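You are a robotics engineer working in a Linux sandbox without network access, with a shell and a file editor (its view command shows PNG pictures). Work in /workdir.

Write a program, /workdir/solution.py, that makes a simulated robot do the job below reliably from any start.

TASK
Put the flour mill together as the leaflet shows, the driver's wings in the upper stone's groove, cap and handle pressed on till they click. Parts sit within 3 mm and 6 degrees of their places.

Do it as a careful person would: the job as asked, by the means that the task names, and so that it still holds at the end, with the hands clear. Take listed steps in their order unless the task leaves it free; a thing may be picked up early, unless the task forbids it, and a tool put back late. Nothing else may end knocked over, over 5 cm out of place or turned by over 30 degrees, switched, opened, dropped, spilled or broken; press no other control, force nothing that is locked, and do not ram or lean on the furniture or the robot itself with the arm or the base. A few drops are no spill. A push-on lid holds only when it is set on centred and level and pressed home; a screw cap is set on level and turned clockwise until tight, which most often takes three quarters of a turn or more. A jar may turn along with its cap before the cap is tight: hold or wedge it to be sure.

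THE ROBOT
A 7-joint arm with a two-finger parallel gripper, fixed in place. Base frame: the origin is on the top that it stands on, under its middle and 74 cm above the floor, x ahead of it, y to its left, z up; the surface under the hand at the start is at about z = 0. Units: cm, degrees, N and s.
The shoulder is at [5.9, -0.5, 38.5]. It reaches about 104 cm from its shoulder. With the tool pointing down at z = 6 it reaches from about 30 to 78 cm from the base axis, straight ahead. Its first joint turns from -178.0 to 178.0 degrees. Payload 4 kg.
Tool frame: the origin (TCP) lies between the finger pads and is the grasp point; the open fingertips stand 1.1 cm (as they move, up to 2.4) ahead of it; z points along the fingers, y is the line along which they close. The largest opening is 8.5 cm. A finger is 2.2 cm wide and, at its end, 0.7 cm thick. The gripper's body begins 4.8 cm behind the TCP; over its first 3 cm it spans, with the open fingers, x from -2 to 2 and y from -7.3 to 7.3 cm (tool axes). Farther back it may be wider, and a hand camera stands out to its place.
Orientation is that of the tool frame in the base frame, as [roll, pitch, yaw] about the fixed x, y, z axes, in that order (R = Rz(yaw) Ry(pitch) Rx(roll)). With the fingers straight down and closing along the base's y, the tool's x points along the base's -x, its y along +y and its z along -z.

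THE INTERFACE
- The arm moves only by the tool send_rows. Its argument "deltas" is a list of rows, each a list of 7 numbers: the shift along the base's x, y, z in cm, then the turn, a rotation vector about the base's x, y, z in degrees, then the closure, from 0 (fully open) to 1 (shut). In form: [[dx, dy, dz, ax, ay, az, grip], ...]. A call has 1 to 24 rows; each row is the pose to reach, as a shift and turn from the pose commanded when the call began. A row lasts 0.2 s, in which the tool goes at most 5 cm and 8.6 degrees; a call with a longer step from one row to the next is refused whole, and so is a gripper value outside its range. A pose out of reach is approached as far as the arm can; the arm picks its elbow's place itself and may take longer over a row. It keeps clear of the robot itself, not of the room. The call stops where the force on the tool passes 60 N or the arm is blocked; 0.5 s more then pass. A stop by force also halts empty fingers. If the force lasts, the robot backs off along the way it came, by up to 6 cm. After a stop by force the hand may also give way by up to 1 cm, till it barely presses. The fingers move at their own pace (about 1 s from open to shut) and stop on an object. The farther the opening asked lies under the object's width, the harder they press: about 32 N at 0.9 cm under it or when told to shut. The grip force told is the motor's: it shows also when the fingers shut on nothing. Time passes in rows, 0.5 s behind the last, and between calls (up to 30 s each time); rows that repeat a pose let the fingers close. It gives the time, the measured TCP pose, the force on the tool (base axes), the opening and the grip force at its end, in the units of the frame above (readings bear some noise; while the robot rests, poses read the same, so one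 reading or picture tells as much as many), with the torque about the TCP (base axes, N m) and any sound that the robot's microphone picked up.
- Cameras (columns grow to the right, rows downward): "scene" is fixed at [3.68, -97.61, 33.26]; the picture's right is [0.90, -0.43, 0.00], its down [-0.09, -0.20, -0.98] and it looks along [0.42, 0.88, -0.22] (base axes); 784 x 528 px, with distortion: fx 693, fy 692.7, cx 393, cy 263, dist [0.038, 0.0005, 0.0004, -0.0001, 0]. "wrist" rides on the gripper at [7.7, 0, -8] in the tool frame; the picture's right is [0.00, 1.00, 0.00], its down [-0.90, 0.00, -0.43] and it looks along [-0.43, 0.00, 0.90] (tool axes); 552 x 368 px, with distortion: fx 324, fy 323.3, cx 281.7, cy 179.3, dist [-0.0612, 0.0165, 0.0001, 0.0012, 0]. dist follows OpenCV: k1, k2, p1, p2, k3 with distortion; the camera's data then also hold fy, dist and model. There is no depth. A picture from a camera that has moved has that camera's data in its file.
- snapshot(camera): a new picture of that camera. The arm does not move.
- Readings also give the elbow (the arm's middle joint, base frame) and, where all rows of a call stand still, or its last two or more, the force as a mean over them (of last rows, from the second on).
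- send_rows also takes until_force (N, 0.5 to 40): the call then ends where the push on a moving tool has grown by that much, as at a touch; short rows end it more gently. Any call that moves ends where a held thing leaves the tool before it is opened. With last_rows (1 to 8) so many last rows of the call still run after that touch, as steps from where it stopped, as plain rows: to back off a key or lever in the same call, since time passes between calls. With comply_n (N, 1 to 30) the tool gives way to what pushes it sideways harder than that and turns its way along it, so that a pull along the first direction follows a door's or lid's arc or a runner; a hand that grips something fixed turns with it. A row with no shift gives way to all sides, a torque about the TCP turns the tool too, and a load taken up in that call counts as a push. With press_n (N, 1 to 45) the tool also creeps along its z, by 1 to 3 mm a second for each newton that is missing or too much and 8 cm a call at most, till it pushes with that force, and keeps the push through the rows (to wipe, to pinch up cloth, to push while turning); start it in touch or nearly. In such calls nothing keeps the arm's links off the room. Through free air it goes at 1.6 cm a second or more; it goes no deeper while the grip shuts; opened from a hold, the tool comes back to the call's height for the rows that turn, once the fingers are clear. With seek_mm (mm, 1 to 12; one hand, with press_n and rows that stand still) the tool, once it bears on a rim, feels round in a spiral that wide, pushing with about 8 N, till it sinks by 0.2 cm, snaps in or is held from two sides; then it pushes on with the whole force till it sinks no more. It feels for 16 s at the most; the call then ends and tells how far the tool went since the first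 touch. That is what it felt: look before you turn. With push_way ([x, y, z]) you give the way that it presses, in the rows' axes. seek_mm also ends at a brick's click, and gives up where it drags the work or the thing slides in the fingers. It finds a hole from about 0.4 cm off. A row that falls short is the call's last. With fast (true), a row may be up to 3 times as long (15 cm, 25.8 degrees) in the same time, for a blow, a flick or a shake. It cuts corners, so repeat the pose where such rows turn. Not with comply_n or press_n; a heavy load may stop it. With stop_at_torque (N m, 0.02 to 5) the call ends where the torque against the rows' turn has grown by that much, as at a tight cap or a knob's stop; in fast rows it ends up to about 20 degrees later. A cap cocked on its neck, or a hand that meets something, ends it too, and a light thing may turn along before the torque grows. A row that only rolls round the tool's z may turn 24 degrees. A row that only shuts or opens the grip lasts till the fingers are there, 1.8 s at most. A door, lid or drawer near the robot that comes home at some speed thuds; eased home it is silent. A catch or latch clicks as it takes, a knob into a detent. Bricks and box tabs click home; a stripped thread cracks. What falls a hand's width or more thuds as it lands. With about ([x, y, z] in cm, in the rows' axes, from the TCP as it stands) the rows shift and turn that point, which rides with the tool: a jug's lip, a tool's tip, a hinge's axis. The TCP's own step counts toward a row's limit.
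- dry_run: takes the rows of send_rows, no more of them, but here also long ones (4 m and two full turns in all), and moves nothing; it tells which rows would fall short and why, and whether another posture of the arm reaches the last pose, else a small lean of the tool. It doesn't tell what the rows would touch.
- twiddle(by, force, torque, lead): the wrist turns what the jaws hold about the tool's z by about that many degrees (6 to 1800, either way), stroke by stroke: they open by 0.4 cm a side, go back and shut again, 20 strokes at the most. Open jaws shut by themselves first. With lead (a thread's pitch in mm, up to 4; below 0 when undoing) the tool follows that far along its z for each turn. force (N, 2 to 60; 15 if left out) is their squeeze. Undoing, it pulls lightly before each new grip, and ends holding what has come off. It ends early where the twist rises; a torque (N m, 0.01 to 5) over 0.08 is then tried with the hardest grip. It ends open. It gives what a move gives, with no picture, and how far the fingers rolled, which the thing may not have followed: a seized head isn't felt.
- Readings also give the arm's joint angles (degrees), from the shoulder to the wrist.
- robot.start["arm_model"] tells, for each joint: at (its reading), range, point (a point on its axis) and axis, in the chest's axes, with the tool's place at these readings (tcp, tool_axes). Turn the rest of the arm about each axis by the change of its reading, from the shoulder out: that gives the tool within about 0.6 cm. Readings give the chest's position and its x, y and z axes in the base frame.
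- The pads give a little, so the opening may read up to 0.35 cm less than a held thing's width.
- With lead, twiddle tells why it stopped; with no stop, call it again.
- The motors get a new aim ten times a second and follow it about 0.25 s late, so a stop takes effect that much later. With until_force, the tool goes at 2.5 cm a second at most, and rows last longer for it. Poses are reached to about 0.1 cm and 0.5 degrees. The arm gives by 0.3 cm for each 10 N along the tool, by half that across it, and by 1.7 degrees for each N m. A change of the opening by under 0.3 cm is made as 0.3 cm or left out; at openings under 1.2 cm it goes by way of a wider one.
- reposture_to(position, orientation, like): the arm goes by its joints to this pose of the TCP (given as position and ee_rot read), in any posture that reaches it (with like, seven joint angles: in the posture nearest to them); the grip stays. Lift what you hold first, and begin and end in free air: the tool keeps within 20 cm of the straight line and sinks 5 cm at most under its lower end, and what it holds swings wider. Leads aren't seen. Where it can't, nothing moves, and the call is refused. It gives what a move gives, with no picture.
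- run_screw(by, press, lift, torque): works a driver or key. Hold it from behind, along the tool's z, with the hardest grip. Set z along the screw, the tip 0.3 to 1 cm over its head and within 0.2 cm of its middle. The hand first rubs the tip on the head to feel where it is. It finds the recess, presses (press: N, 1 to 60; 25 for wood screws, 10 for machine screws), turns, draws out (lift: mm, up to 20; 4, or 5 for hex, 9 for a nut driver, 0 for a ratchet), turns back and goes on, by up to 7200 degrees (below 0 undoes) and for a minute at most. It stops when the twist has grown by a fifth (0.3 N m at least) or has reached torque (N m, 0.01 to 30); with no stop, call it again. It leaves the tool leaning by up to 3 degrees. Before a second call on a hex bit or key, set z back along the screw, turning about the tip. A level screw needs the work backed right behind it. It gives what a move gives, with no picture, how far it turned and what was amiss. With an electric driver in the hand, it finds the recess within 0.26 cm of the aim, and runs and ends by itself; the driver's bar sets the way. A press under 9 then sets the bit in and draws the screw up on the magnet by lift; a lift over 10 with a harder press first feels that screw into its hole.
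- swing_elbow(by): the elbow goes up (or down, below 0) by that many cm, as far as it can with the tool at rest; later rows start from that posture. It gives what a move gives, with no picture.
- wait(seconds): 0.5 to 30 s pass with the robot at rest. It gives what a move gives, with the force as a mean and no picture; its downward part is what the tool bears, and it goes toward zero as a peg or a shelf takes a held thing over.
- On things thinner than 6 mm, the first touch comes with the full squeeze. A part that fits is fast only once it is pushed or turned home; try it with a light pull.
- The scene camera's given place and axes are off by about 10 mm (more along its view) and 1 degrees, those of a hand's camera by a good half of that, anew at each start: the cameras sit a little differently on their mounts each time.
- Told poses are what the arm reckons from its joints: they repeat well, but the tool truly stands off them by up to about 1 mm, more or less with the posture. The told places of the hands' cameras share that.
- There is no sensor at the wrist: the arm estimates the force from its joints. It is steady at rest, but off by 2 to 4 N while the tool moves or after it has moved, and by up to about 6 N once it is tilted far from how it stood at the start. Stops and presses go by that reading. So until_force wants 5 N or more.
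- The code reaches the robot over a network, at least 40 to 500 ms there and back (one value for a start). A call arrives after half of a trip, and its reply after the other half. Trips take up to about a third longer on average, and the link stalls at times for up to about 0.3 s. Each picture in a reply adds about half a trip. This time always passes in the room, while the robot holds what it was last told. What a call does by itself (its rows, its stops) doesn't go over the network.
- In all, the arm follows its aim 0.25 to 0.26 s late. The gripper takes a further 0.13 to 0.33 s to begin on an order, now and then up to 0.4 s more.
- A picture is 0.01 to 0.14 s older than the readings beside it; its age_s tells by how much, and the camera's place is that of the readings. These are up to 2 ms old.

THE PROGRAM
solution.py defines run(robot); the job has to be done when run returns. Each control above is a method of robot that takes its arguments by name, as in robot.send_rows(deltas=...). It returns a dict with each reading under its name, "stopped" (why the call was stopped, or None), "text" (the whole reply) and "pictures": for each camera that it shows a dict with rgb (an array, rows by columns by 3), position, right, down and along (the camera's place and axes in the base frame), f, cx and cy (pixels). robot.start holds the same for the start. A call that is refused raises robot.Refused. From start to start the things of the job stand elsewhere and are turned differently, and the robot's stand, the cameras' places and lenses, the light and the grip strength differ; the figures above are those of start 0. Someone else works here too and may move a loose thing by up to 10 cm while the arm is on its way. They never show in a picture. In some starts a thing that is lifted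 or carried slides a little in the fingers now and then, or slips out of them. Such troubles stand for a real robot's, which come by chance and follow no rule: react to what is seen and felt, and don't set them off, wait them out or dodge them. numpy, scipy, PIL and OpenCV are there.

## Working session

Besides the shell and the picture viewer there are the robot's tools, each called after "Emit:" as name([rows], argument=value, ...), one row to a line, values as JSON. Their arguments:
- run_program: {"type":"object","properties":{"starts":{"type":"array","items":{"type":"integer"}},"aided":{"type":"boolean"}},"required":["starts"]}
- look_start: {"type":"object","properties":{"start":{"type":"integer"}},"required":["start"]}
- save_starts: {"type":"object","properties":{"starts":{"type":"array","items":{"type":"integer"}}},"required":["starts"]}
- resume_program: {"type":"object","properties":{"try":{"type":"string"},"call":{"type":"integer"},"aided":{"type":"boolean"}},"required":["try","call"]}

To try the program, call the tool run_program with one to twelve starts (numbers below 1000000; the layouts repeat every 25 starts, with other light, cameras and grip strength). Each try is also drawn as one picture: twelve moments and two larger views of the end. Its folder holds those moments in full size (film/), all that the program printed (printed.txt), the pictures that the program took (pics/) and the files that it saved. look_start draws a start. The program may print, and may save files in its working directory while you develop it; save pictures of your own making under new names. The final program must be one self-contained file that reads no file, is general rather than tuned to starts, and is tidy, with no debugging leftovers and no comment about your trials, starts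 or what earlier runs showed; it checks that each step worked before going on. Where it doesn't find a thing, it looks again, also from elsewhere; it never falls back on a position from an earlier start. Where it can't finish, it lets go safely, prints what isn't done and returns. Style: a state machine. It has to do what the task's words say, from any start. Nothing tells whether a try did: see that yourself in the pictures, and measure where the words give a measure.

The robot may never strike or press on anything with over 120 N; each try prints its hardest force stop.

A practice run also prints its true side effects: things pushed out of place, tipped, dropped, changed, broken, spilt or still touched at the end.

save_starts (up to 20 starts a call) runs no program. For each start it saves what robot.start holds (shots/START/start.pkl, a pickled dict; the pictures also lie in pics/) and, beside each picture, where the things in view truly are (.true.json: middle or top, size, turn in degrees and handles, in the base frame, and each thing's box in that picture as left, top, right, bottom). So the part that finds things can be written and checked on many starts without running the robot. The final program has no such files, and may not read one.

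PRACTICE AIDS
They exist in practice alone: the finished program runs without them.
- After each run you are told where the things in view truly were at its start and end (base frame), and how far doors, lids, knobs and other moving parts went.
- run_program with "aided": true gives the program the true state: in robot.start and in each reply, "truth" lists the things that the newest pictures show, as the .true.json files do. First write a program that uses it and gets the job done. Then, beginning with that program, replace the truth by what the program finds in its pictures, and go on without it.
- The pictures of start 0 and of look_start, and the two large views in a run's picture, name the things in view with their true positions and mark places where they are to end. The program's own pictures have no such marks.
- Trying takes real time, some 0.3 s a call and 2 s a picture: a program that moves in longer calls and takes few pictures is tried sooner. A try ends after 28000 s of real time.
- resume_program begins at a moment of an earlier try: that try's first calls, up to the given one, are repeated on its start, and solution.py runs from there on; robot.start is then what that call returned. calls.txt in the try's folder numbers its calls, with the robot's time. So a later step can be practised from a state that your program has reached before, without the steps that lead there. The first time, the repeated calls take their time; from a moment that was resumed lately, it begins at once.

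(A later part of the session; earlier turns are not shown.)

```bash
cd /workdir && cat src/d_view.py dev/off.py
```

```text
# ----------------------------------------------------------------------------
# Pictures, and fitting shapes to their edges
# ----------------------------------------------------------------------------

# Each material's ranges of lightness, warmth and tint (against the table's) and of roughness.
ANY = (-9, 9)
LOOKS = {
    WOOD: ((-1.6, -0.12), (0.09, 0.5), (-0.15, 0.2), ANY),
    OAK: (ANY, (0.06, 0.4), (-0.15, 0.2), ANY),
    PINE: ((-0.5, 9), (-0.3, -0.08), (-0.1, 0.07), (-9, -3.6)),
    TIMBER: (ANY, (-0.27, 9), ANY, ANY),
    STEEL: ((-0.6, 9), (-9, -0.3), ANY, ANY),
    MIRROR: (ANY, (-9, -0.25), ANY, ANY),
    COIL: ((-0.95, 9), (-9, -0.1), ANY, (-3.8, 9)),
    IRON: ((-9, -0.42), (-9, -0.15), ANY, ANY),
    SHADE: ((-9, -0.45), ANY, ANY, ANY),
    COPPER: (ANY, (0.38, 9), (0.0, 9), ANY),
    BRASS: (ANY, (0.0, 9), (-9, -0.17), ANY),
    GRANITE: (ANY, (-9, -0.36), ANY, (-3.4, 9)),
    SANDSTONE: (ANY, (-0.37, -0.1), ANY, (-3.5, 9)),
    PAPER: ((-0.5, 9), (-9, -0.3), ANY, ANY),
}
SOFTNESS = (0.25, 0.1, 0.1, 0.5)
BEARINGS = 8


def colours(rgb):
    """Each pixel's lightness, warmth, tint and roughness."""
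    red, green, blue = cv2.split(np.log(cv2.GaussianBlur(rgb, (0, 0), 1.0) + 8))
    grey = np.log(rgb.mean(2) + 8)
    grain = np.abs(cv2.GaussianBlur(grey, (0, 0), 0.7) - cv2.GaussianBlur(grey, (0, 0), 1.6))
    rough = cv2.GaussianBlur(np.log(cv2.medianBlur(grain, 5) + 0.004), (0, 0), 1.5)
    return cv2.merge([(red + green + blue) / 3, red - blue, red + blue - 2 * green, rough])


def table_colour(views):
    seen = np.concatenate([colours(view.rgb)[::4, ::4].reshape(-1, 4) for view in views])
    return np.median(seen[seen[:, 1] > min(0.45, np.percentile(seen[:, 1], 85))], axis=0) * (1, 1, 1, 0)


class View:
    """One picture of the hand camera, with what is known to stand in its way."""

    def __init__(self, picture, tool, mount, table):
        self.rgb = np.asarray(picture["rgb"], np.float32)[:, :, :3]
        self.size = np.array(self.rgb.shape[1::-1])
        self.focal = np.array([picture["f"], picture.get("fy", picture["f"])], float)
        self.centre = np.array([picture["cx"], picture["cy"]], float)
        self.lens = np.asarray(picture.get("dist", np.zeros(5)), float)
        self.tool, self.table = tool, table
        self.screens = []
        self.mounted(mount)
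        red, green, blue = cv2.split(self.rgb)
        self.tones = cv2.merge([(red + green + blue) / 3, (red - blue) * 0.9, (red + blue - 2 * green) * 0.9])

    def mounted(self, mount):
        self.camera = self.tool @ mount
        self.from_base = inverse(self.camera)
        self.eye = self.camera[:3, 3]

    def taken_from(self, tool):
        """The same picture as if the hand had stood elsewhere, which is true of what it holds."""
        twin = copy.copy(self)
        twin.edges, twin.materials, twin.tool = self.edges, self.materials, tool
        twin.mounted(inverse(self.tool) @ self.camera)
        twin.screens = [(self.hand[0], tool)]
        return twin

    @cached_property
    def materials(self):
        """For each pixel and material, from 0 to 100: how like it the pixel looks."""
        features = cv2.split((colours(self.rgb) - self.table).astype(np.float32))
        out = np.zeros(self.rgb.shape[:2] + (PAPER + 1,), np.int8)
        for stuff, ranges in LOOKS.items():
            like = 100.0
            for value, (low, high), soft in zip(features, ranges, SOFTNESS):
                like = like * np.clip(np.minimum(value - low, high - value) / soft + 0.5, 0, 1)
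            out[..., stuff] = cv2.GaussianBlur(like, (0, 0), 0.8)
        return out

    @cached_property
    def edges(self):
        """For each pixel and bearing, from 0 to 100: how plainly an edge runs by it, across that bearing."""
        tones = cv2.GaussianBlur(self.tones, (0, 0), 0.9)
        gain = np.sqrt(140 / (tones[..., 0] + 20))
        right, down = (cv2.Sobel(tones, cv2.CV_32F, *way, scale=1 / 8) for way in ((1, 0), (0, 1)))
        busy = cv2.GaussianBlur(np.sqrt((right ** 2 + down ** 2).sum(2)) * gain, (0, 0), 5)
        out = np.zeros(self.rgb.shape[:2] + (BEARINGS,), np.int8)
        x, y = np.meshgrid(np.arange(-5, 6), np.arange(-5, 6))
        for k in range(BEARINGS):
            c, s = math.cos(k * math.pi / BEARINGS), math.sin(k * math.pi / BEARINGS)
            stroke = np.exp(-(x * c + y * s) ** 2 / 0.5 - (y * c - x * s) ** 2 / 12)
            over, along = (np.sqrt((cv2.filter2D(slope, -1, stroke / stroke.sum()) ** 2).sum(2))
                           for slope in (right * c + down * s, down * c - right * s))
            strength = np.maximum(over - along, 0) * gain
            out[..., k] = 100 * strength ** 2 / (strength ** 2 + (1.5 + 0.6 * busy) ** 2)
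        return out

    @cached_property
    def lines(self):
        """The rays through the two ends of each long, straight edge."""
        layers = np.clip([self.tones[..., 0], 1.5 * self.tones[..., 1] + 40], 0, 255).astype(np.uint8)
        found = [cv2.createLineSegmentDetector().detect(layer)[0] for layer in layers]
        ends = np.vstack([np.zeros((0, 1, 4))] + [each for each in found if each is not None]).reshape(-1, 2, 2)
        flat = (ends[np.linalg.norm(ends[:, 1] - ends[:, 0], axis=1) > 22] - self.centre) / self.focal
        flat /= 1 + self.lens[0] * (flat ** 2).sum(2, keepdims=True)
        return unit(np.dstack([flat, np.ones(flat.shape[:2])])) @ self.camera[:3, :3].T

    def read(self, maps, pixels, layer):
        x, y = np.moveaxis(np.clip(pixels + 0.5, 0, self.size - 1).astype(int), -1, 0)
        return maps[y, x, layer] / 100

    def pixels(self, points):
        p = apply(self.from_base, points)
        depth = np.maximum(p[..., 2], 0.5)
        x, y = np.clip(p[..., 0] / depth, -1.5, 1.5), np.clip(p[..., 1] / depth, -1.5, 1.5)
        k1, k2, p1, p2, k3 = self.lens
        rr = x * x + y * y
        gain = 1 + rr * (k1 + rr * (k2 + rr * k3))
        bent = np.stack([x * gain + 2 * p1 * x * y + p2 * (rr + 2 * x * x),
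                         y * gain + p1 * (rr + 2 * y * y) + 2 * p2 * x * y], -1)
        return bent * self.focal + self.centre

    def scale(self, point):
        """Pixels to the centimetre at a point."""
        return self.focal[0] / np.linalg.norm(self.eye - point)

    def framed(self, pixels, margin=3):
        return ((pixels > margin) & (pixels < self.size - 1 - margin)).all(-1)

    def open_to(self, points):
        """Which points are in the picture and not behind the fingers or other known things."""
        seen = self.framed(self.pixels(points))
        for shape, at in self.screens:
            local = inverse(at)
            seen[seen] = ~hidden(shape, apply(local, self.eye), apply(local, points[seen]))
        return seen


def hidden(shape, eye, points, slack=0.06):
    """Which points lie behind the shape, seen from the eye."""
    out = np.zeros(len(points), bool)
    rays = points - eye
    reach = np.linalg.norm(rays, axis=1)
    rays = rays / reach[:, None]
    near = np.linalg.norm(np.cross(rays, shape.middle - eye), axis=1) < shape.radius
    if not near.any():
        return out
    height = shape.normals @ eye - shape.offsets
    front = (height > 1e-6) & (shape.areas > 1e-9)
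    quads = shape.corners[shape.faces[front]] - eye
    rays32 = rays[near].astype(np.float32)
    hit = rays32 @ -shape.normals[front].T.astype(np.float32) * (reach[near, None] - slack) > height[front]
    for k in range(4):
        wall = unit(np.cross(quads[:, k], quads[:, (k + 1) % 4]))
        hit &= rays32 @ wall.T.astype(np.float32) <= -1e-6 * np.abs(wall).sum(1)
    out[near] = hit.any(1)
    return out


def sample(image, pixels):
    flat = np.ascontiguousarray(pixels, np.float32).reshape(len(pixels), -1, 2)
    taken = cv2.remap(image, flat, None, cv2.INTER_LINEAR, borderMode=cv2.BORDER_REPLICATE)
    return taken.reshape(pixels.shape[:-1] + image.shape[2:])


def outline(shape, at, view, spacing=3.0):
    """Points on the edges that the view should show: places, directions, faces, and which are on a contour."""
    eye = apply(inverse(at), view.eye)
    facing = (shape.normals @ eye > shape.offsets)[shape.sides]
    shown = np.flatnonzero((facing[:, 0] != facing[:, 1]) | (shape.sharp & facing.any(1)))
    ends = shape.corners[shape.edges[shown]]
    pixels = view.pixels(apply(at, ends))
    lengths = np.minimum(np.linalg.norm(pixels[:, 1] - pixels[:, 0], axis=1), 600) + 1e-9
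    total = np.cumsum(lengths)
    along = np.arange(spacing / 2, total[-1], spacing)
    edge = np.searchsorted(total, along)
    share = 1 - (total[edge] - along) / lengths[edge]
    ways = ends[edge, 1] - ends[edge, 0]
    points = ends[edge, 0] + ways * share[:, None]
    keep = view.open_to(apply(at, points))
    keep[keep] = ~hidden(shape, eye, points[keep])
    edge = shown[edge[keep]]
    face = shape.sides[edge, (shape.areas[shape.sides[edge]] * facing[edge]).argmax(1)]
    return apply(at, points[keep]), unit(ways[keep]) @ at[:3, :3].T, face, ~facing[edge].all(1)


def across(view, points, ways):
    """The pixels of edge points and the picture's directions across the edges there."""
    pixels = view.pixels(points)
    along = unit(view.pixels(points + 0.05 * ways) - pixels)
    return pixels, np.c_[along[:, 1], -along[:, 0]]


def bearings(normals):
    return np.round(np.arctan2(normals[:, 1], normals[:, 0]) * BEARINGS / math.pi).astype(int) % BEARINGS


def contrast(view, pixels, normals, reach, blend):
    """How sharply the picture changes at steps of half a pixel across each edge point."""
    steps = np.arange(-reach - 1, reach + 1.01, 0.5)
    sideways = np.arange(-blend, blend + 0.01, 1.0)
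    tangents = np.c_[-normals[:, 1], normals[:, 0]]
    grid = (pixels[:, None, None] + steps[:, None, None] * normals[:, None, None]
            + sideways[:, None] * tangents[:, None, None])
    tones = sample(view.tones, grid).mean(2)
    slope = (tones[:, 4:] - tones[:, :-4] + tones[:, 3:-1] - tones[:, 1:-3]) / 3
    level = (tones[:, 4:, 0] + tones[:, :-4, 0]) / 2
    return steps[2:-2], np.linalg.norm(slope, axis=2) * np.sqrt(140 / (level + 20))


def pulls(view, pixels, normals, spread, blend):
    """For each edge point, the way to the picture's likeliest edge near it, and the trust in that."""
    steps, strength = contrast(view, pixels, normals, math.ceil(2.5 * spread) + 1, blend)
    left, here, right = strength[:, :-2], strength[:, 1:-1], strength[:, 2:]
    peak = (here >= left) & (here > right)
    places = steps[1:-1] + 0.25 * (left - right) / np.minimum(left + right - 2 * here, -1e-6) * peak
    odds = peak * here ** 3 / (here ** 2.5 + 5.0 ** 2.5) * np.exp(-0.5 * (places / spread) ** 2)
    total = odds.sum(1) + 1e-9
    mean = (odds * places).sum(1) / total
    scatter = (odds * (places - mean[:, None]) ** 2).sum(1) / total
    return mean, total / (total + 1.0) / (1 + 4 * scatter / spread ** 2)


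def slopes(view, points, normals, about):
    """How each edge point moves across its edge for a step of its body (cm and degrees)."""
    local = apply(view.from_base, points)
    scaled = normals * view.focal
    push = np.c_[scaled, -(scaled * local[:, :2]).sum(1) / local[:, 2]] / local[:, 2:] @ view.camera[:3, :3].T
    return np.c_[push, np.radians(np.cross(points - about, push))]
import sys; sys.path.insert(0,'dev')
exec(open('dev/lib.py').read())
class R: pass
def state(run,n):
    ck=max(int(f[-8:-4]) for f in glob.glob(f'runs/{run}/ck*') if int(f[-8:-4])<n)
    return pickle.load(open(f'runs/{run}/ck{ck:04d}.pkl','rb'))
def V(run,n):
    st,d,w,a,T=state(run,n)
    D=pickle.load(open(f'runs/{run}/s{n:04d}.pkl','rb')); c=D['pictures']['wrist']; v=View(c,campose(c)@inverse(a['told_mount']),d['mount'],d['table']); v.hand=(hand_shape(D['grip_width']),v.tool); v.screens=[v.hand]; v.truth={t['name']:t for t in D.get('truth') or []}; return v
def terr(name,at,v):
    t=v.truth.get(TN[name]); c=apply(at,PARTS[name].shape.middle)
    return 'no truth' if not t else f"{(c-t['centre']).round(2)} y{wrap(heading(at[:,0])-t['yaw'],PARTS[name].period or 1):.1f} tilt {angle(at[:3,2],Z):.1f}/{t['tilt']}"
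def fixw(w):
    if 'fittings' in w['at']: f=w['at'].pop('fittings'); w['at'].update(socket=f,peg=f)
    return w
def world_of(run,n):
    st,d,w,a,T=state(run,n); W=World(); W.__dict__.update(fixw(w)); return W,d,T
def survey_of(run):
    fs=sorted(glob.glob(f'runs/{run}/ck*')); st,d,w,a,T=pickle.load(open(fs[1],'rb')); n1=int(fs[1][-8:-4]); vs=[]
    for f in sorted(glob.glob(f'runs/{run}/s0*.pkl')):
        if int(f[-8:-4])>n1: break
        D=pickle.load(open(f,'rb')); c=D['pictures']['wrist']; v=View(c,campose(c)@inverse(a['told_mount']),d['mount'],d['table']); v.hand=(hand_shape(D['grip_width']),v.tool); v.screens=[v.hand]; vs.append(v)
    W=World(); W.__dict__.update(fixw(w)); S=Scout.__new__(Scout); S.world=W; S.held=None; S.passed_over=(); S.mount=d['mount']; S.table=d['table']
    class F: truth=T; log=sys.stdout; n=0
    REC[0]=F; return S,vs,T
def truth_of(n):
    T={}
    for k in (n,n%25,n%25+25):
        for f in glob.glob(f'shots/{k}/pics/*.true.json'):
            d=json.load(open(f)); d=d if isinstance(d,list) else d['things']
            for t in d: T.setdefault(t['name'],t)
    return T
def first_views(run,count=6):
    st,d,w,a,T=state(run,1); vs=[]
    for f in sorted(glob.glob(f'runs/{run}/s0*.pkl'))[:count]:
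        D=pickle.load(open(f,'rb')); c=D['pictures']['wrist']; v=View(c,campose(c)@inverse(a['told_mount']),a['told_mount'],None); v.hand=(hand_shape(D['grip_width']),v.tool); v.screens=[v.hand]; vs.append(v)
    t=table_colour(vs)
    for v in vs: v.table=t
    return vs
def true_pose(name,T):
    t=T[TN[name]]; return pose(t['centre'])@turn(z=t['yaw'])@pose(-PARTS[name].shape.middle)
def snaps(run,n,count):
    return [k for k in sorted(int(f[-8:-4]) for f in glob.glob(f'runs/{run}/s0*.pkl')+glob.glob(f'runs/{run}/s1*.pkl')) if k>n][:count]
def scout(run,n):
    W,d,T=world_of(run,n); S=Scout.__new__(Scout); S.world=W; S.held=None; S.passed_over=d['passed_over']; S.mount=d['mount']; S.table=d['table']
    class F: truth=dict(T); log=open('/dev/null','w'); n=0
    REC[0]=F; return S
```

```bash
cd /workdir && cat src/b_shape.py; ls runs | cut -c1-3 | uniq | tr '\n' ' '; for f in runs/03[1-9]_start*/log.txt runs/044_start*/log.txt; do awk -v f=$(dirname $f|cut -c6-) '/^== /{st=$2;p=$3} p=="crank" && /^plan/{g=$2" "$3" "$4" "$5" "$6} p=="crank" && /^held/{s=$0; sub(/ at .*ERR/," ERR",s); sub(/ at \[.*/,"",s); gsub(/  +/," ",s); print f, substr(g,1,22), st, s}' $f; done | cut -c1-150 | awk '{k=$1} k!=l{print} {l=k}' 
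```

```text
# ----------------------------------------------------------------------------
# Shapes
# ----------------------------------------------------------------------------

class Shape:
    """A body made of flat four-cornered faces, with the edges between them."""

    def __init__(self, corners, faces, stuff, edges, sides, marks):
        self.corners, self.faces, self.stuff = corners, faces, stuff
        self.edges, self.sides, self.marks = edges, sides, marks
        quads = corners[faces]
        across = np.cross(quads[:, 2] - quads[:, 0], quads[:, 3] - quads[:, 1])
        self.areas = np.linalg.norm(across, axis=1) / 2
        self.normals = unit(across)
        self.centres = quads.mean(1)
        self.offsets = (self.normals * self.centres).sum(1)
        bend = (self.normals[sides[:, 0]] * self.normals[sides[:, 1]]).sum(1)
        self.sharp = (bend < 0.88) & marks
        self.bounds = np.array([[corners.min(0), corners.max(0)]])
        self.middle = self.bounds[0].mean(0)
        self.radius = np.linalg.norm(corners - self.middle, axis=1).max()

    def __add__(self, other):
        corners, faces = len(self.corners), len(self.faces)
        return Shape(np.vstack([self.corners, other.corners]),
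                     np.vstack([self.faces, other.faces + corners]),
                     np.r_[self.stuff, other.stuff],
                     np.vstack([self.edges, other.edges + corners]),
                     np.vstack([self.sides, other.sides + faces]),
                     np.r_[self.marks, other.marks])

    def moved(self, by):
        return Shape(apply(by, self.corners), self.faces, self.stuff, self.edges, self.sides, self.marks)

    def made_of(self, stuff):
        return Shape(self.corners, self.faces, np.full_like(self.stuff, stuff), self.edges, self.sides, self.marks)

    def scatter(self, count):
        """Points spread evenly over the surface."""
        k = np.arange(count) + 0.5
        face = np.searchsorted(np.cumsum(self.areas) / self.areas.sum(), k / count)
        u, v = (k * 0.7548777 % 1)[:, None], (k * 0.5698403 % 1)[:, None]
        q = self.corners[self.faces[face]]
        return (q[:, 0] * (1 - u) + q[:, 1] * u) * (1 - v) + (q[:, 3] * (1 - u) + q[:, 2] * u) * v

    @cached_property
    def specks(self):
        return self.scatter(30)

    @cached_property
    def cloud(self):
        """Points on the surface and the edges, close enough to keep a finger out."""
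        spacing = max(0.3, math.sqrt(self.areas.sum() / 1500))
        rims = [np.linspace(a, b, 2 + int(np.linalg.norm(b - a) / spacing))
                for a, b in self.corners[self.edges[self.sharp]]]
        return np.unique(np.vstack([self.scatter(int(self.areas.sum() / spacing ** 2))] + rims).round(2), axis=0)


def sweep(outline, profile, stuff, plain=()):
    """A closed profile of (scale, z) pairs, swept round an outline. Rings in plain show no edge."""
    n, m = len(outline), len(profile)
    corners = np.array([(x * r, y * r, z) for r, z in profile for x, y in outline], float)
    i, j = (a.ravel() for a in np.mgrid[:m, :n])
    here, beside, above = i * n + j, i * n + (j + 1) % n, (i + 1) % m * n + j
    faces = np.c_[here, beside, (i + 1) % m * n + (j + 1) % n, above]
    edges = np.r_[np.c_[here, beside], np.c_[here, above]]
    sides = np.r_[np.c_[here, (i - 1) % m * n + j], np.c_[here, i * n + (j - 1) % n]]
    radii = np.array([r for r, _ in profile])
    real = np.r_[radii[i] > 0, radii[i] + radii[(i + 1) % m] > 0]
    marks = np.r_[~np.isin(i, plain), np.ones(n * m, bool)]
    return Shape(corners, faces, np.full(n * m, stuff), edges[real], sides[real], marks[real])


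def lathe(profile, stuff, count=32, plain=()):
    """A turned body; its profile of (radius, z) goes up on the outside."""
    turns = np.arange(count) * 2 * math.pi / count
    return sweep(np.c_[np.cos(turns), np.sin(turns)], profile, stuff, plain)


def disc(radius, low, high, stuff):
    return lathe([(0, low), (radius, low), (radius, high), (0, high)], stuff, 24)


def box(xs, ys, zs, stuff):
    a, b = (xs[1] - xs[0]) / 2, (ys[1] - ys[0]) / 2
    body = sweep([(a, -b), (a, b), (-a, b), (-a, -b)], [(0, zs[0]), (1, zs[0]), (1, zs[1]), (0, zs[1])], stuff)
    return body.moved(shift(xs[0] + a, ys[0] + b))


def both(size):
    return -size / 2, size / 2
002 003 004 005 006 007 008 009 010 011 012 013 014 015 016 017 018 019 020 021 022 023 024 025 026 027 028 029 030 031 032 033 036 037 038 039 040 041 042 043 044 031_start0 2.0 [0. 0. 2.95] 0.06 align held 0.47 [ 0.03 0. -0.04 -3.11 3.55 -0.11] ERR [-0.13 -0.06 0.01] y-0.3 t-1
031_start1 2.7 [-0.5 2.18 0.79] 0 align held 0.47 [ 0.02 -0. 0.03 0.09 -0.18 -0.04] ERR [ 0.08 -0.15 0.04] y-0.1 t-1
031_start11 2.0 [0. 0. 2.95] 0.01 align held 0.53 [-0.05 0.03 0.02 0.05 -0.32 -0.52] ERR [0. 0.12 0.05] y0.2 t0
031_start12 2.0 [0. 0. 2.95] 0.16 align held 0.5 [-0.03 -0.03 -0.1 -0.09 -0.48 -0.35] ERR [-0.04 -0.23 -0.06] y0.9 t-0
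031_start2 3.2 [0.7 0. 3.12] 0.26 align held 0.46 [ 0.03 0.02 0.02 -0.22 -0.45 -0.06] ERR [ 0.02 -0.01 0.06] y-0.1 t1
031_start3 2.0 [0. 0. 2.95] 0.65 align held 0.44 [-0.05 -0.08 0.02 0.55 -0.37 -0.48] ERR [-0.05 0. 0.01] y0.6 t1
031_start4 2.0 [0. 0. 2.95] 0.02 align held 0.43 [-0.08 0.04 0.11 -0.14 -0.25 0. ] ERR [-0.06 -0.09 0.19] y-0.1 t0
031_start5 2.0 [0. 0. 2.95] 0.03 align held 0.43 [-0.04 -0.12 0. 0.19 -0.06 -0.23] ERR [-0.06 0.06 0.08] y-0.0 t0
031_start6 4.0 [8.2 0. 3.67] 0.23 align held 0.41 [ 0.06 -0.06 0.01 -0.14 -0.41 0.49] ERR [ 0.01 -0.01 0.06] y-0.0 t-1
031_start8 2.0 [0. 0. 2.95] 0.02 align held 0.48 [-0.05 -0.05 -0.04 0.65 0.09 0.13] ERR [-0.02 0.08 0.05] y0.0 t1
031_start9 2.15 [0.29 0.08 2.92]  align held 0.39 [ 0.13 -0.01 0.07 -3.51 -6.54 -0.5 ] ERR [ 0.23 0.1 -0.27] y-1.4 t6
033_start13  align held 0.37 [ 0.03 -0.03 0. -1.72 -2.31 0.29]
033_start14 2.0 [0. 0. 2.95] 0.52 align held 0.45 [ 0.06 -0.04 0.04 -1.71 -1.69 0.26]
033_start15 2.0 [0. 0. 2.95] 0.0 align held 0.48 [ 0.04 -0.05 -0.01 -0.61 -0.28 0.16]
033_start17 2.0 [0.3 0. 2.92] 1.57 align held 0.46 [-0.07 0.04 -0.02 0.31 -0.35 -0.01]
033_start18 2.0 [0. 0. 2.95] 0.66 align held 0.49 [ 0.05 0.06 -0.04 -1.05 -1.09 -0.36]
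033_start20 2.0 [0. 0. 2.95] 0.39 align held 0.45 [0.03 0.05 0.06 0.18 0.59 0.22]
033_start21 3.2 [0.36 0. 3.22] 0.0 align held 0.47 [-0.01 -0.01 0.04 0.3 0.41 -0.04]
033_start22 3.35 [ 0.34 -0.09 3.22 align held 0.49 [ 0.01 0.02 0.02 -2.37 -1.66 1.51]
033_start23 2.0 [0. 0. 2.95] 0.48 align held 0.55 [-0.05 -0. -0.02 -0.12 -0.37 -0.08]
036_start1 4.7 [-1.04 2.59 0.79]  align held 0.34 [ 0.08 0.01 0.08 10.68 -0.04 -10.37] ERR [-0.65 0.31 -0.53] y-11.4 t-1 ***
036_start13 2.0 [0. 0. 2.95] 0.0 align held 0.52 [ 0.03 0.02 -0.03 -2.36 1.43 -0.27] ERR [-0.07 -0.07 -0.17] y0.0 t3
036_start16 2.0 [0. 0. 2.95] 0.04 align held 0.52 [ 0.03 0.02 -0.03 -0.39 0.35 -0.59] ERR [-0.09 -0.1 -0.08] y-0.2 t1
036_start24 5.2 [ 8.2 -0.71 3.85] align held 0.44 [-0. -0.11 0.06 -0.28 0.24 0.53] ERR [-0.01 -0.01 0.09] y0.8 t0
036_start32 2.0 [0. 0. 2.95] 0.27 align held 0.56 [-0.01 0.01 0.11 -0.06 0.05 -0.27] ERR [-0.08 0.1 0.13] y0.1 t0
036_start39 2.0 [0. 0. 2.95] 0.11 align held 0.45 [ 0.02 -0.02 0.05 -1.79 -1.99 -0.34] ERR [-0.09 0.04 -0.18] y0.6 t3
036_start44 2.0 [0. 0. 2.95] 0.0 align held 0.54 [ 0.05 0.02 -0.01 0.08 -0.21 -0.12] ERR [-0.05 0.09 0.09] y-0.6 t0
036_start48 2.0 [0. 0. 2.95] 0.43 align held 0.46 [-0.08 -0.08 -0. 0.15 -0.38 -0.06] ERR [0.04 0.08 0.07] y-0.5 t0
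036_start50 2.0 [0. 0. 2.95] 0.02 align held 0.51 [-0.07 0.03 0.03 -0.07 0.07 -0.22] ERR [ 0.1 -0.04 0.04] y0.4 t0
036_start58 2.0 [0. 0. 2.95] 0.43 align held 0.45 [ 0.03 -0.07 -0. -0.01 0.12 0.29] ERR [-0.17 0.04 0.12] y0.2 t0
037_start18 2.0 [0. 0. 2.95] 0.79 align held 0.53 [ 0.01 0.04 0.05 0. 0.02 -0.85] ERR [ 0.15 0.04 -0.01] y-1.2 t0
044_start28 2.15 [-0.29 -0.08 2.92 align held 0.41 [-0.01 0.02 0.14 -0.3 -0.39 0.1 ] ERR [ 0.11 -0.11 0.19] y0.2 t1
044_start29 2.0 [0. 0. 2.95] 0.43 align held 0.53 [-0. 0.01 0.03 0.03 0.05 -0.18] ERR [-0.01 0.06 0.06] y0.0 t0
044_start31 4.0 [8.2 0. 3.67] 0.24 align held 0.43 [ 0.02 0.02 -0.12 0.25 -1.14 0.69] ERR [-0.04 -0.07 0.03] y0.6 t0
044_start33 2.0 [0. 0. 2.95] 0.47 align held 0.45 [ 0.04 0.09 0.08 -0.18 -0.18 0.12] ERR [ 0.06 -0.06 0.12] y-0.6 t0
044_start34 3.35 [ 0.34 -0.09 3.22 align held 0.5 [ 0.14 -0.14 -0.03 -2.82 -1.94 0.58] ERR [ 0.15 -0.17 -0.25] y0.9 t3
044_start36 2.0 [0. 0. 2.95] 0.04 align held 0.53 [-0.02 0.05 0.01 -0.1 0.06 -0.25] ERR [-0.07 -0.14 -0.06] y-0.8 t0
044_start37 3.2 [0.36 0. 3.22] 0.0 align held 0.52 [-0.02 0.07 0.01 -0.54 -0.68 -0.03] ERR [-0.03 -0.03 -0.09] y0.4 t1
044_start43 2.0 [0. 0. 2.95] 0.14 align held 0.54 [ 0.09 -0.01 0.1 -0.08 -0.08 -0.29] ERR [0.09 0.12 0.23] y-0.9 t0
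044_start46 3.2 [0.36 0. 3.22] 0.0 align held 0.52 [-0.02 0.02 0.03 0.22 0.01 0.19] ERR [-0.13 0.03 0.11] y0.9 t0
044_start47 3.35 [ 0.34 -0.09 3.22 align held 0.47 [-0.02 -0.02 0.05 -9.19 -5. 1.83] ERR [-0.02 -0.25 -0.39] y1.7 t7
044_start57 2.0 [0. 0. 2.95] 0.83 align held 0.51 [-0.03 0.01 0.07 -0.19 -0.76 -0.01] ERR [ 0.1 -0.1 0.12] y-0.3 t1
044_start69 2.0 [0. 0. 2.95] 0.0 align held 0.53 [ 0.01 -0.03 -0.07 0.04 0.05 -0.35] ERR [ 0. -0.08 -0.02] y-0.6 t0
```

```bash
cd /workdir && cat src/i_plan.py; cat dev/t50.py | head -50
```

```text
# ----------------------------------------------------------------------------
# Planning grips, viewpoints and routes
# ----------------------------------------------------------------------------

Grip = namedtuple("Grip", "cost tool width centre")
Hold = namedtuple("Hold", "cost at tool opening way")
NO_HOLD = Hold(math.inf, None, None, None, None)
REGRIP = 7.0


@lru_cache(None)
def grips_of(part):
    """The ways to hold a part. Each tool pose is in the part's frame."""
    grips = []
    for frame, width, cost, tilts, depths in part.pinches:
        for tilt, side in product(tilts, (0, 180)):
            for depth, shallow in depths:
                tool = frame @ turn(y=tilt) @ turn(z=side) @ DOWN @ shift(z=depth - fingertip(width))
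                hand = np.r_[finger_boxes(width + 0.6), BODY_BOXES]
                if cloud_gap(tool, hand, part.shape.cloud) > 0.02:
                    grips.append(Grip(cost + shallow, tool, width, frame[:3, 3]))
    return grips


def kinship(grip, other):
    """1 for much the same grip, a half for the same with the hand turned round, else 0."""
    along, across = (angle(grip.tool[:3, axis], other.tool[:3, axis]) for axis in (2, 1))
    return (along < 15) * ((across < 15) + 0.5 * (across > 165))


def effort(tool):
    tilt = angle(tool[:3, 2], -Z)
    return math.inf if tilt > 72 else strain(tool) + (tilt / 40) ** 2


def way_up(tool):
    """Upward, in the plane of the pads."""
    return unit(Z - tool[:3, 1] * tool[2, 1])


def best_hold(world, part, grip, poses, cloud, rise):
    """The best way to use a grip on a part at one of several poses. The open hand comes and goes from above,
    or, where no rise is needed, along the fingers."""
    best = NO_HOLD
    for cost, k in sorted((effort(at @ grip.tool), k) for k, at in enumerate(poses)):
        if cost >= best.cost:
            break
        at, tool = poses[k], poses[k] @ grip.tool
        shut = world.room(tool, grip.width, cloud)
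        if shut < 0.05 or abs(tool[2, 1]) > 0.8:
            continue
        around = np.vstack([cloud, apply(at, part.shape.cloud)])
        ways = [(way_up(tool), 0.0)] + [(-tool[:3, 2], 1.0)] * (not rise and angle(way_up(tool), -tool[:3, 2]) > 15)
        for (way, dearer), slack in product(ways, (2.0, 1.3, 0.8)):
            above = [pose(way * height) @ tool for height in np.arange(0, max(rise, 5) + 2, 2.0)]
            if cost + dearer >= best.cost or math.isinf(strain(above[-1])):
                continue
            opening, gap = min(grip.width + slack, FULL_OPENING), shut
            for stage in above:
                gap = min(gap, world.room(stage, opening, around)) if gap >= 0.05 else gap
            total = cost + dearer + (max(0.6 - gap, 0) / 0.28) ** 2
            if gap >= 0.05 and total < best.cost:
                best = Hold(total, at, tool, opening, way)
    return best


class Site:
    """A place where a part lies or is to be put. Its holds are worked out as they are asked for."""

    def __init__(self, world, part, at, cloud, rise=0.0):
        self.world, self.part, self.at, self.rise = world, part, at, rise
        self.cloud = cloud[np.linalg.norm(cloud - at[:3, 3], axis=1) < 48]
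        self.poses = [at @ same for same in part.turns]
        self.holds = {}
        self.least = np.array([min(effort(p @ grip.tool) for p in self.poses) for grip in grips_of(part)])

    def hold(self, k):
        if k not in self.holds:
            self.holds[k] = best_hold(self.world, self.part, grips_of(self.part)[k], self.poses, self.cloud, self.rise)
        return self.holds[k]


def best_move(source, target, shunned=(), limit=math.inf):
    """The cheapest grip that serves at both sites: its cost, the grip and the two holds."""
    grips = grips_of(source.part)
    extra = np.array([grip.cost + sum(2.0 * kinship(grip, old) for old in shunned) for grip in grips])
    least = source.least + target.least + extra
    best = (limit, None, None, None)
    for k in np.argsort(least):
        if least[k] >= best[0]:
            break
        if source.hold(k).cost + target.least[k] + extra[k] < best[0]:
            total = source.hold(k).cost + target.hold(k).cost + extra[k]
            if total < best[0]:
                best = (total, grips[k], source.hold(k), target.hold(k))
    return best


def parking_place(world, name, without):
    """A clear, flat place within easy reach for a part to be set down."""
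    size, arms = PARTS[name].shape.radius + 1.5, SQUARES - SHOULDER_AT[:2]
    level = world.floor(SQUARES, size) == world.floor(SQUARES, -size)
    free = np.minimum(world.free_plan(*without), world.table).ravel()
    awkward = (0.4 * np.abs(np.linalg.norm(arms, axis=1) - 48)
               + 0.3 * np.maximum(np.abs(np.degrees(np.arctan2(arms[:, 1], arms[:, 0]))) - 55, 0))
    worth = (np.minimum(free, size + 8) - awkward - 0.15 * np.linalg.norm(SQUARES - world.at[name][:2, 3], axis=1)
             - 99 * (free < size) - 99 * ~level)
    spot = SQUARES[worth.argmax()]
    return shift(*spot, world.floor(spot[None])[0])


def parking_sites(world, name, place, cloud, rests):
    """Sites at a place: in the rests given, and in the one that the part is in now."""
    part, at = PARTS[name], world.at[name]
    present = max(part.rests, key=lambda rest: max((rest @ same)[2, :3] @ at[2, :3] for same in part.turns))
    return [Site(world, part, place @ turn(z=yaw) @ rest, cloud)
            for rest in rests + [present] * all(rest is not present for rest in rests)
            for yaw in range(0, 360 if abs(rest[2, 2]) < 0.9 else part.period or 1, 45)]


def regrip_stops(world, name, target, cloud):
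    """Sites where a part can be set down on its way, each with the cost of going on from there to the target."""
    part, place = PARTS[name], parking_place(world, name, [name])
    steady = [rest for rest in part.rests if rest[2, 2] > -0.5]
    stops = [stop for stop in parking_sites(world, name, place, cloud, steady)
             if name != "spindle" or stop.at[2, 2] < 0.5]
    onward = [best_move(stop, target)[0] + REGRIP for stop in stops]
    for k, lean in product(range(len(stops)), part.leans):
        if stops[k].at[2, 2] > 0.9:
            stops.append(Site(world, part, stops[k].at @ inverse(part.rests[0]) @ lean, cloud))
            onward.append(onward[k])
    for k in 2 * [k for k, cost in enumerate(onward) if cost > 2 * REGRIP + 4]:
        for j in np.argsort(onward)[:24]:
            after = onward[j] + REGRIP
            if after < onward[k]:
                onward[k] = best_move(stops[k], stops[j], (), onward[k] - after)[0] + after
    return sorted(zip(onward, stops), key=score_of)


def plan_move(world, name, seat, rise, shunned):
    """The next move of a part toward its seat, by way of regrips if need be: grip, holds, and if it parks."""
    part, cloud = PARTS[name], world.cloud(name)
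    source, target = Site(world, part, world.at[name], cloud), Site(world, part, seat, cloud, rise)
    cost, *move = best_move(source, target, shunned)
    parks = False
    if cost > REGRIP + 4:
        for onward, stop in regrip_stops(world, name, target, cloud):
            if onward < cost:
                first, *option = best_move(source, stop, shunned, cost - onward)
                if option[0] is not None:
                    cost, move, parks = first + onward, option, True
    return None if math.isinf(cost) else (*move, parks)


def plan_aside(world, name):
    """A move that takes a part out of the way, in the form that plan_move gives."""
    cloud = world.cloud(name)
    source = Site(world, PARTS[name], world.at[name], cloud)
    stops = parking_sites(world, name, parking_place(world, name, []), cloud, [])
    cost, *move = min((best_move(source, stop) for stop in stops), key=score_of)
    return None if math.isinf(cost) else (*move, True)


def viewpoints(mount, target, distance, slant, others, spin):
    """Tool poses that aim the camera at a target, best first: at ease, at the slant, and unlike the other eyes."""
    options = []
    for lean, out, roll in product(range(-45, 46, 15), range(-60, 46, 15), range(-135, 136, 15)):
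        if math.hypot(lean, out) <= 62:
            tool = turn(z=heading(target - SHOULDER_AT)) @ turn(lean, out) @ turn(z=roll) @ DOWN
            camera = tool @ mount
            tool[:3, 3] = target - camera[:3, 3] - camera[:3, 2] * distance
            alike = sum(max(0.0, 1 - angle(camera[:3, 2], target - eye) / 42) for eye in others)
            cost = (strain(tool) + ((angle(camera[:3, 2], -Z) - slant) / 15) ** 2 + 5 * alike
                    + abs(roll - spin) / 250 + (math.hypot(lean, out) / 30) ** 2)
            if cost < 12:
                options.append((cost, tool))
    return sorted(options, key=lambda option: option[0])


def leg(a, b, bulge=0.0, pace=1.5, begin=0.0, piece=1.0):
    """Poses along a piece of the way from one stance to another, starting and ending gently."""
    span = b - a
    length = math.hypot(math.radians(span[0]) * max(a[1], b[1]), abs(span[1]) + 2 * abs(bulge), span[2])
    turning = np.linalg.norm(span[3:5]) + abs(span[5]) + abs(span[0])
    count = math.ceil(1.6 * piece * max(length / pace, turning / min(7.0, 4 * pace)))
    shares = begin + piece * (1 - np.cos(np.arange(1, count + 1) * math.pi / max(count, 1))) / 2
    return [within_reach(from_stance(a + span * s + np.array([0, bulge * math.sin(math.pi * s), 0, 0, 0, 0])))
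            for s in shares]


def route(world, a, b, opening, cloud, held):
    """The lowest clear way between two stances: up, over and down, as (from, to, bulge) legs. None if there is none."""
    def clear(poses, need):
        return all(passable(tool) and world.room(tool, opening, cloud, held) >= need(tool)
                   for tool in poses[::4] + poses[2::4] + poses[1::2])

    first, last = within_reach(from_stance(a)), within_reach(from_stance(b))
    gaps = [min(world.room(tool, opening, cloud, held) - 0.15, 0.8) for tool in (first, last)]

    def in_passing(tool):
        grown = (gap + 0.25 * np.linalg.norm(tool[:3, 3] - end[:3, 3]) for gap, end in zip(gaps, (first, last)))
        return min(2.0, *grown)

    if clear(leg(a, b), in_passing):
        return [(a, b, 0.0)]
    for height in np.arange(min(a[2], b[2]) + 3, 58, 3.0):
        up, over = a.copy(), b.copy()
        up[2], over[2] = max(a[2], height), max(b[2], height)
        for bulge in (0.0, 7.0, -7.0):
            if (clear(leg(up, over, bulge), in_passing) and clear(leg(a, up), lambda tool: gaps[0])
                    and clear(leg(over, b), lambda tool: gaps[1])):
                return [(a, up, 0.0), (up, over, bulge), (over, b, 0.0)]
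    return None


def low_start(world, a, b, opening, cloud, held):
    """Legs that take a load as far toward a higher stance as it can go close over the table."""
    best, legs = 0.0, []
    for rise in np.arange(0, min(b[2] - a[2] - 4, 7), 1.5):
        up, over, share = a.copy(), b.copy(), 0.0
        up[2] = over[2] = a[2] + rise
        for further in np.linspace(0, 1, 31)[1:]:
            tool = within_reach(from_stance(up + (over - up) * further))
            if not passable(tool) or world.room(tool, opening, cloud, held) < min(1.0 + 12 * further, 2.4):
                break
            share = further
        if share - 0.05 * rise > max(best, 0.15):
            best, legs = share - 0.05 * rise, [(a, up, 0.0), (up, up + (over - up) * share, 0.0)]
    return legs
import re,glob,numpy as np
from collections import defaultdict
R=defaultdict(list)
for d in sorted(glob.glob('runs/02[89]_*')+glob.glob('runs/03[126]_*')):
    try: L=open(d+'/log.txt').read().split('\n')
    except: continue
    for i,l in enumerate(L):
        if l.startswith('== align'):
            name=l[9:]; hs=[]
            for j in range(i+1,len(L)):
                if L[j].startswith('=='): break
                if L[j].startswith('held') and 'ERR' in L[j]: hs.append((L[j-1].split(']')[0].strip(' ['),L[j]))
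            if hs:
                nums=lambda s:np.array([float(x) for x in s.split()])
                m=re.search(r'held (\S+) \[(.*?)\].*tilt (\S+) ERR \[(.*?)\] y(\S+) t(\S+)',hs[-1][1]); m0=re.search(r'held (\S+) \[(.*?)\]',hs[0][1])
                R[name].append((d[5:],hs[0][0],float(m[1]),nums(m0[2]),nums(m[4]),float(m[5]),float(m[6])))
for n,rs in R.items():
    print('##',n,len(rs),'median like',np.median([r[2] for r in rs]))
    for r in rs:
        moved=np.linalg.norm(r[3][:3])>0.3 or np.linalg.norm(r[3][3:5])>2.5
        bad=np.linalg.norm(r[4])>0.38 or abs(r[6])>2.5
        if moved or bad: print('  ',r[0],r[1],r[2],'moved',r[3].round(1),'err',r[4],r[5],r[6],'BAD'*int(bad))
```

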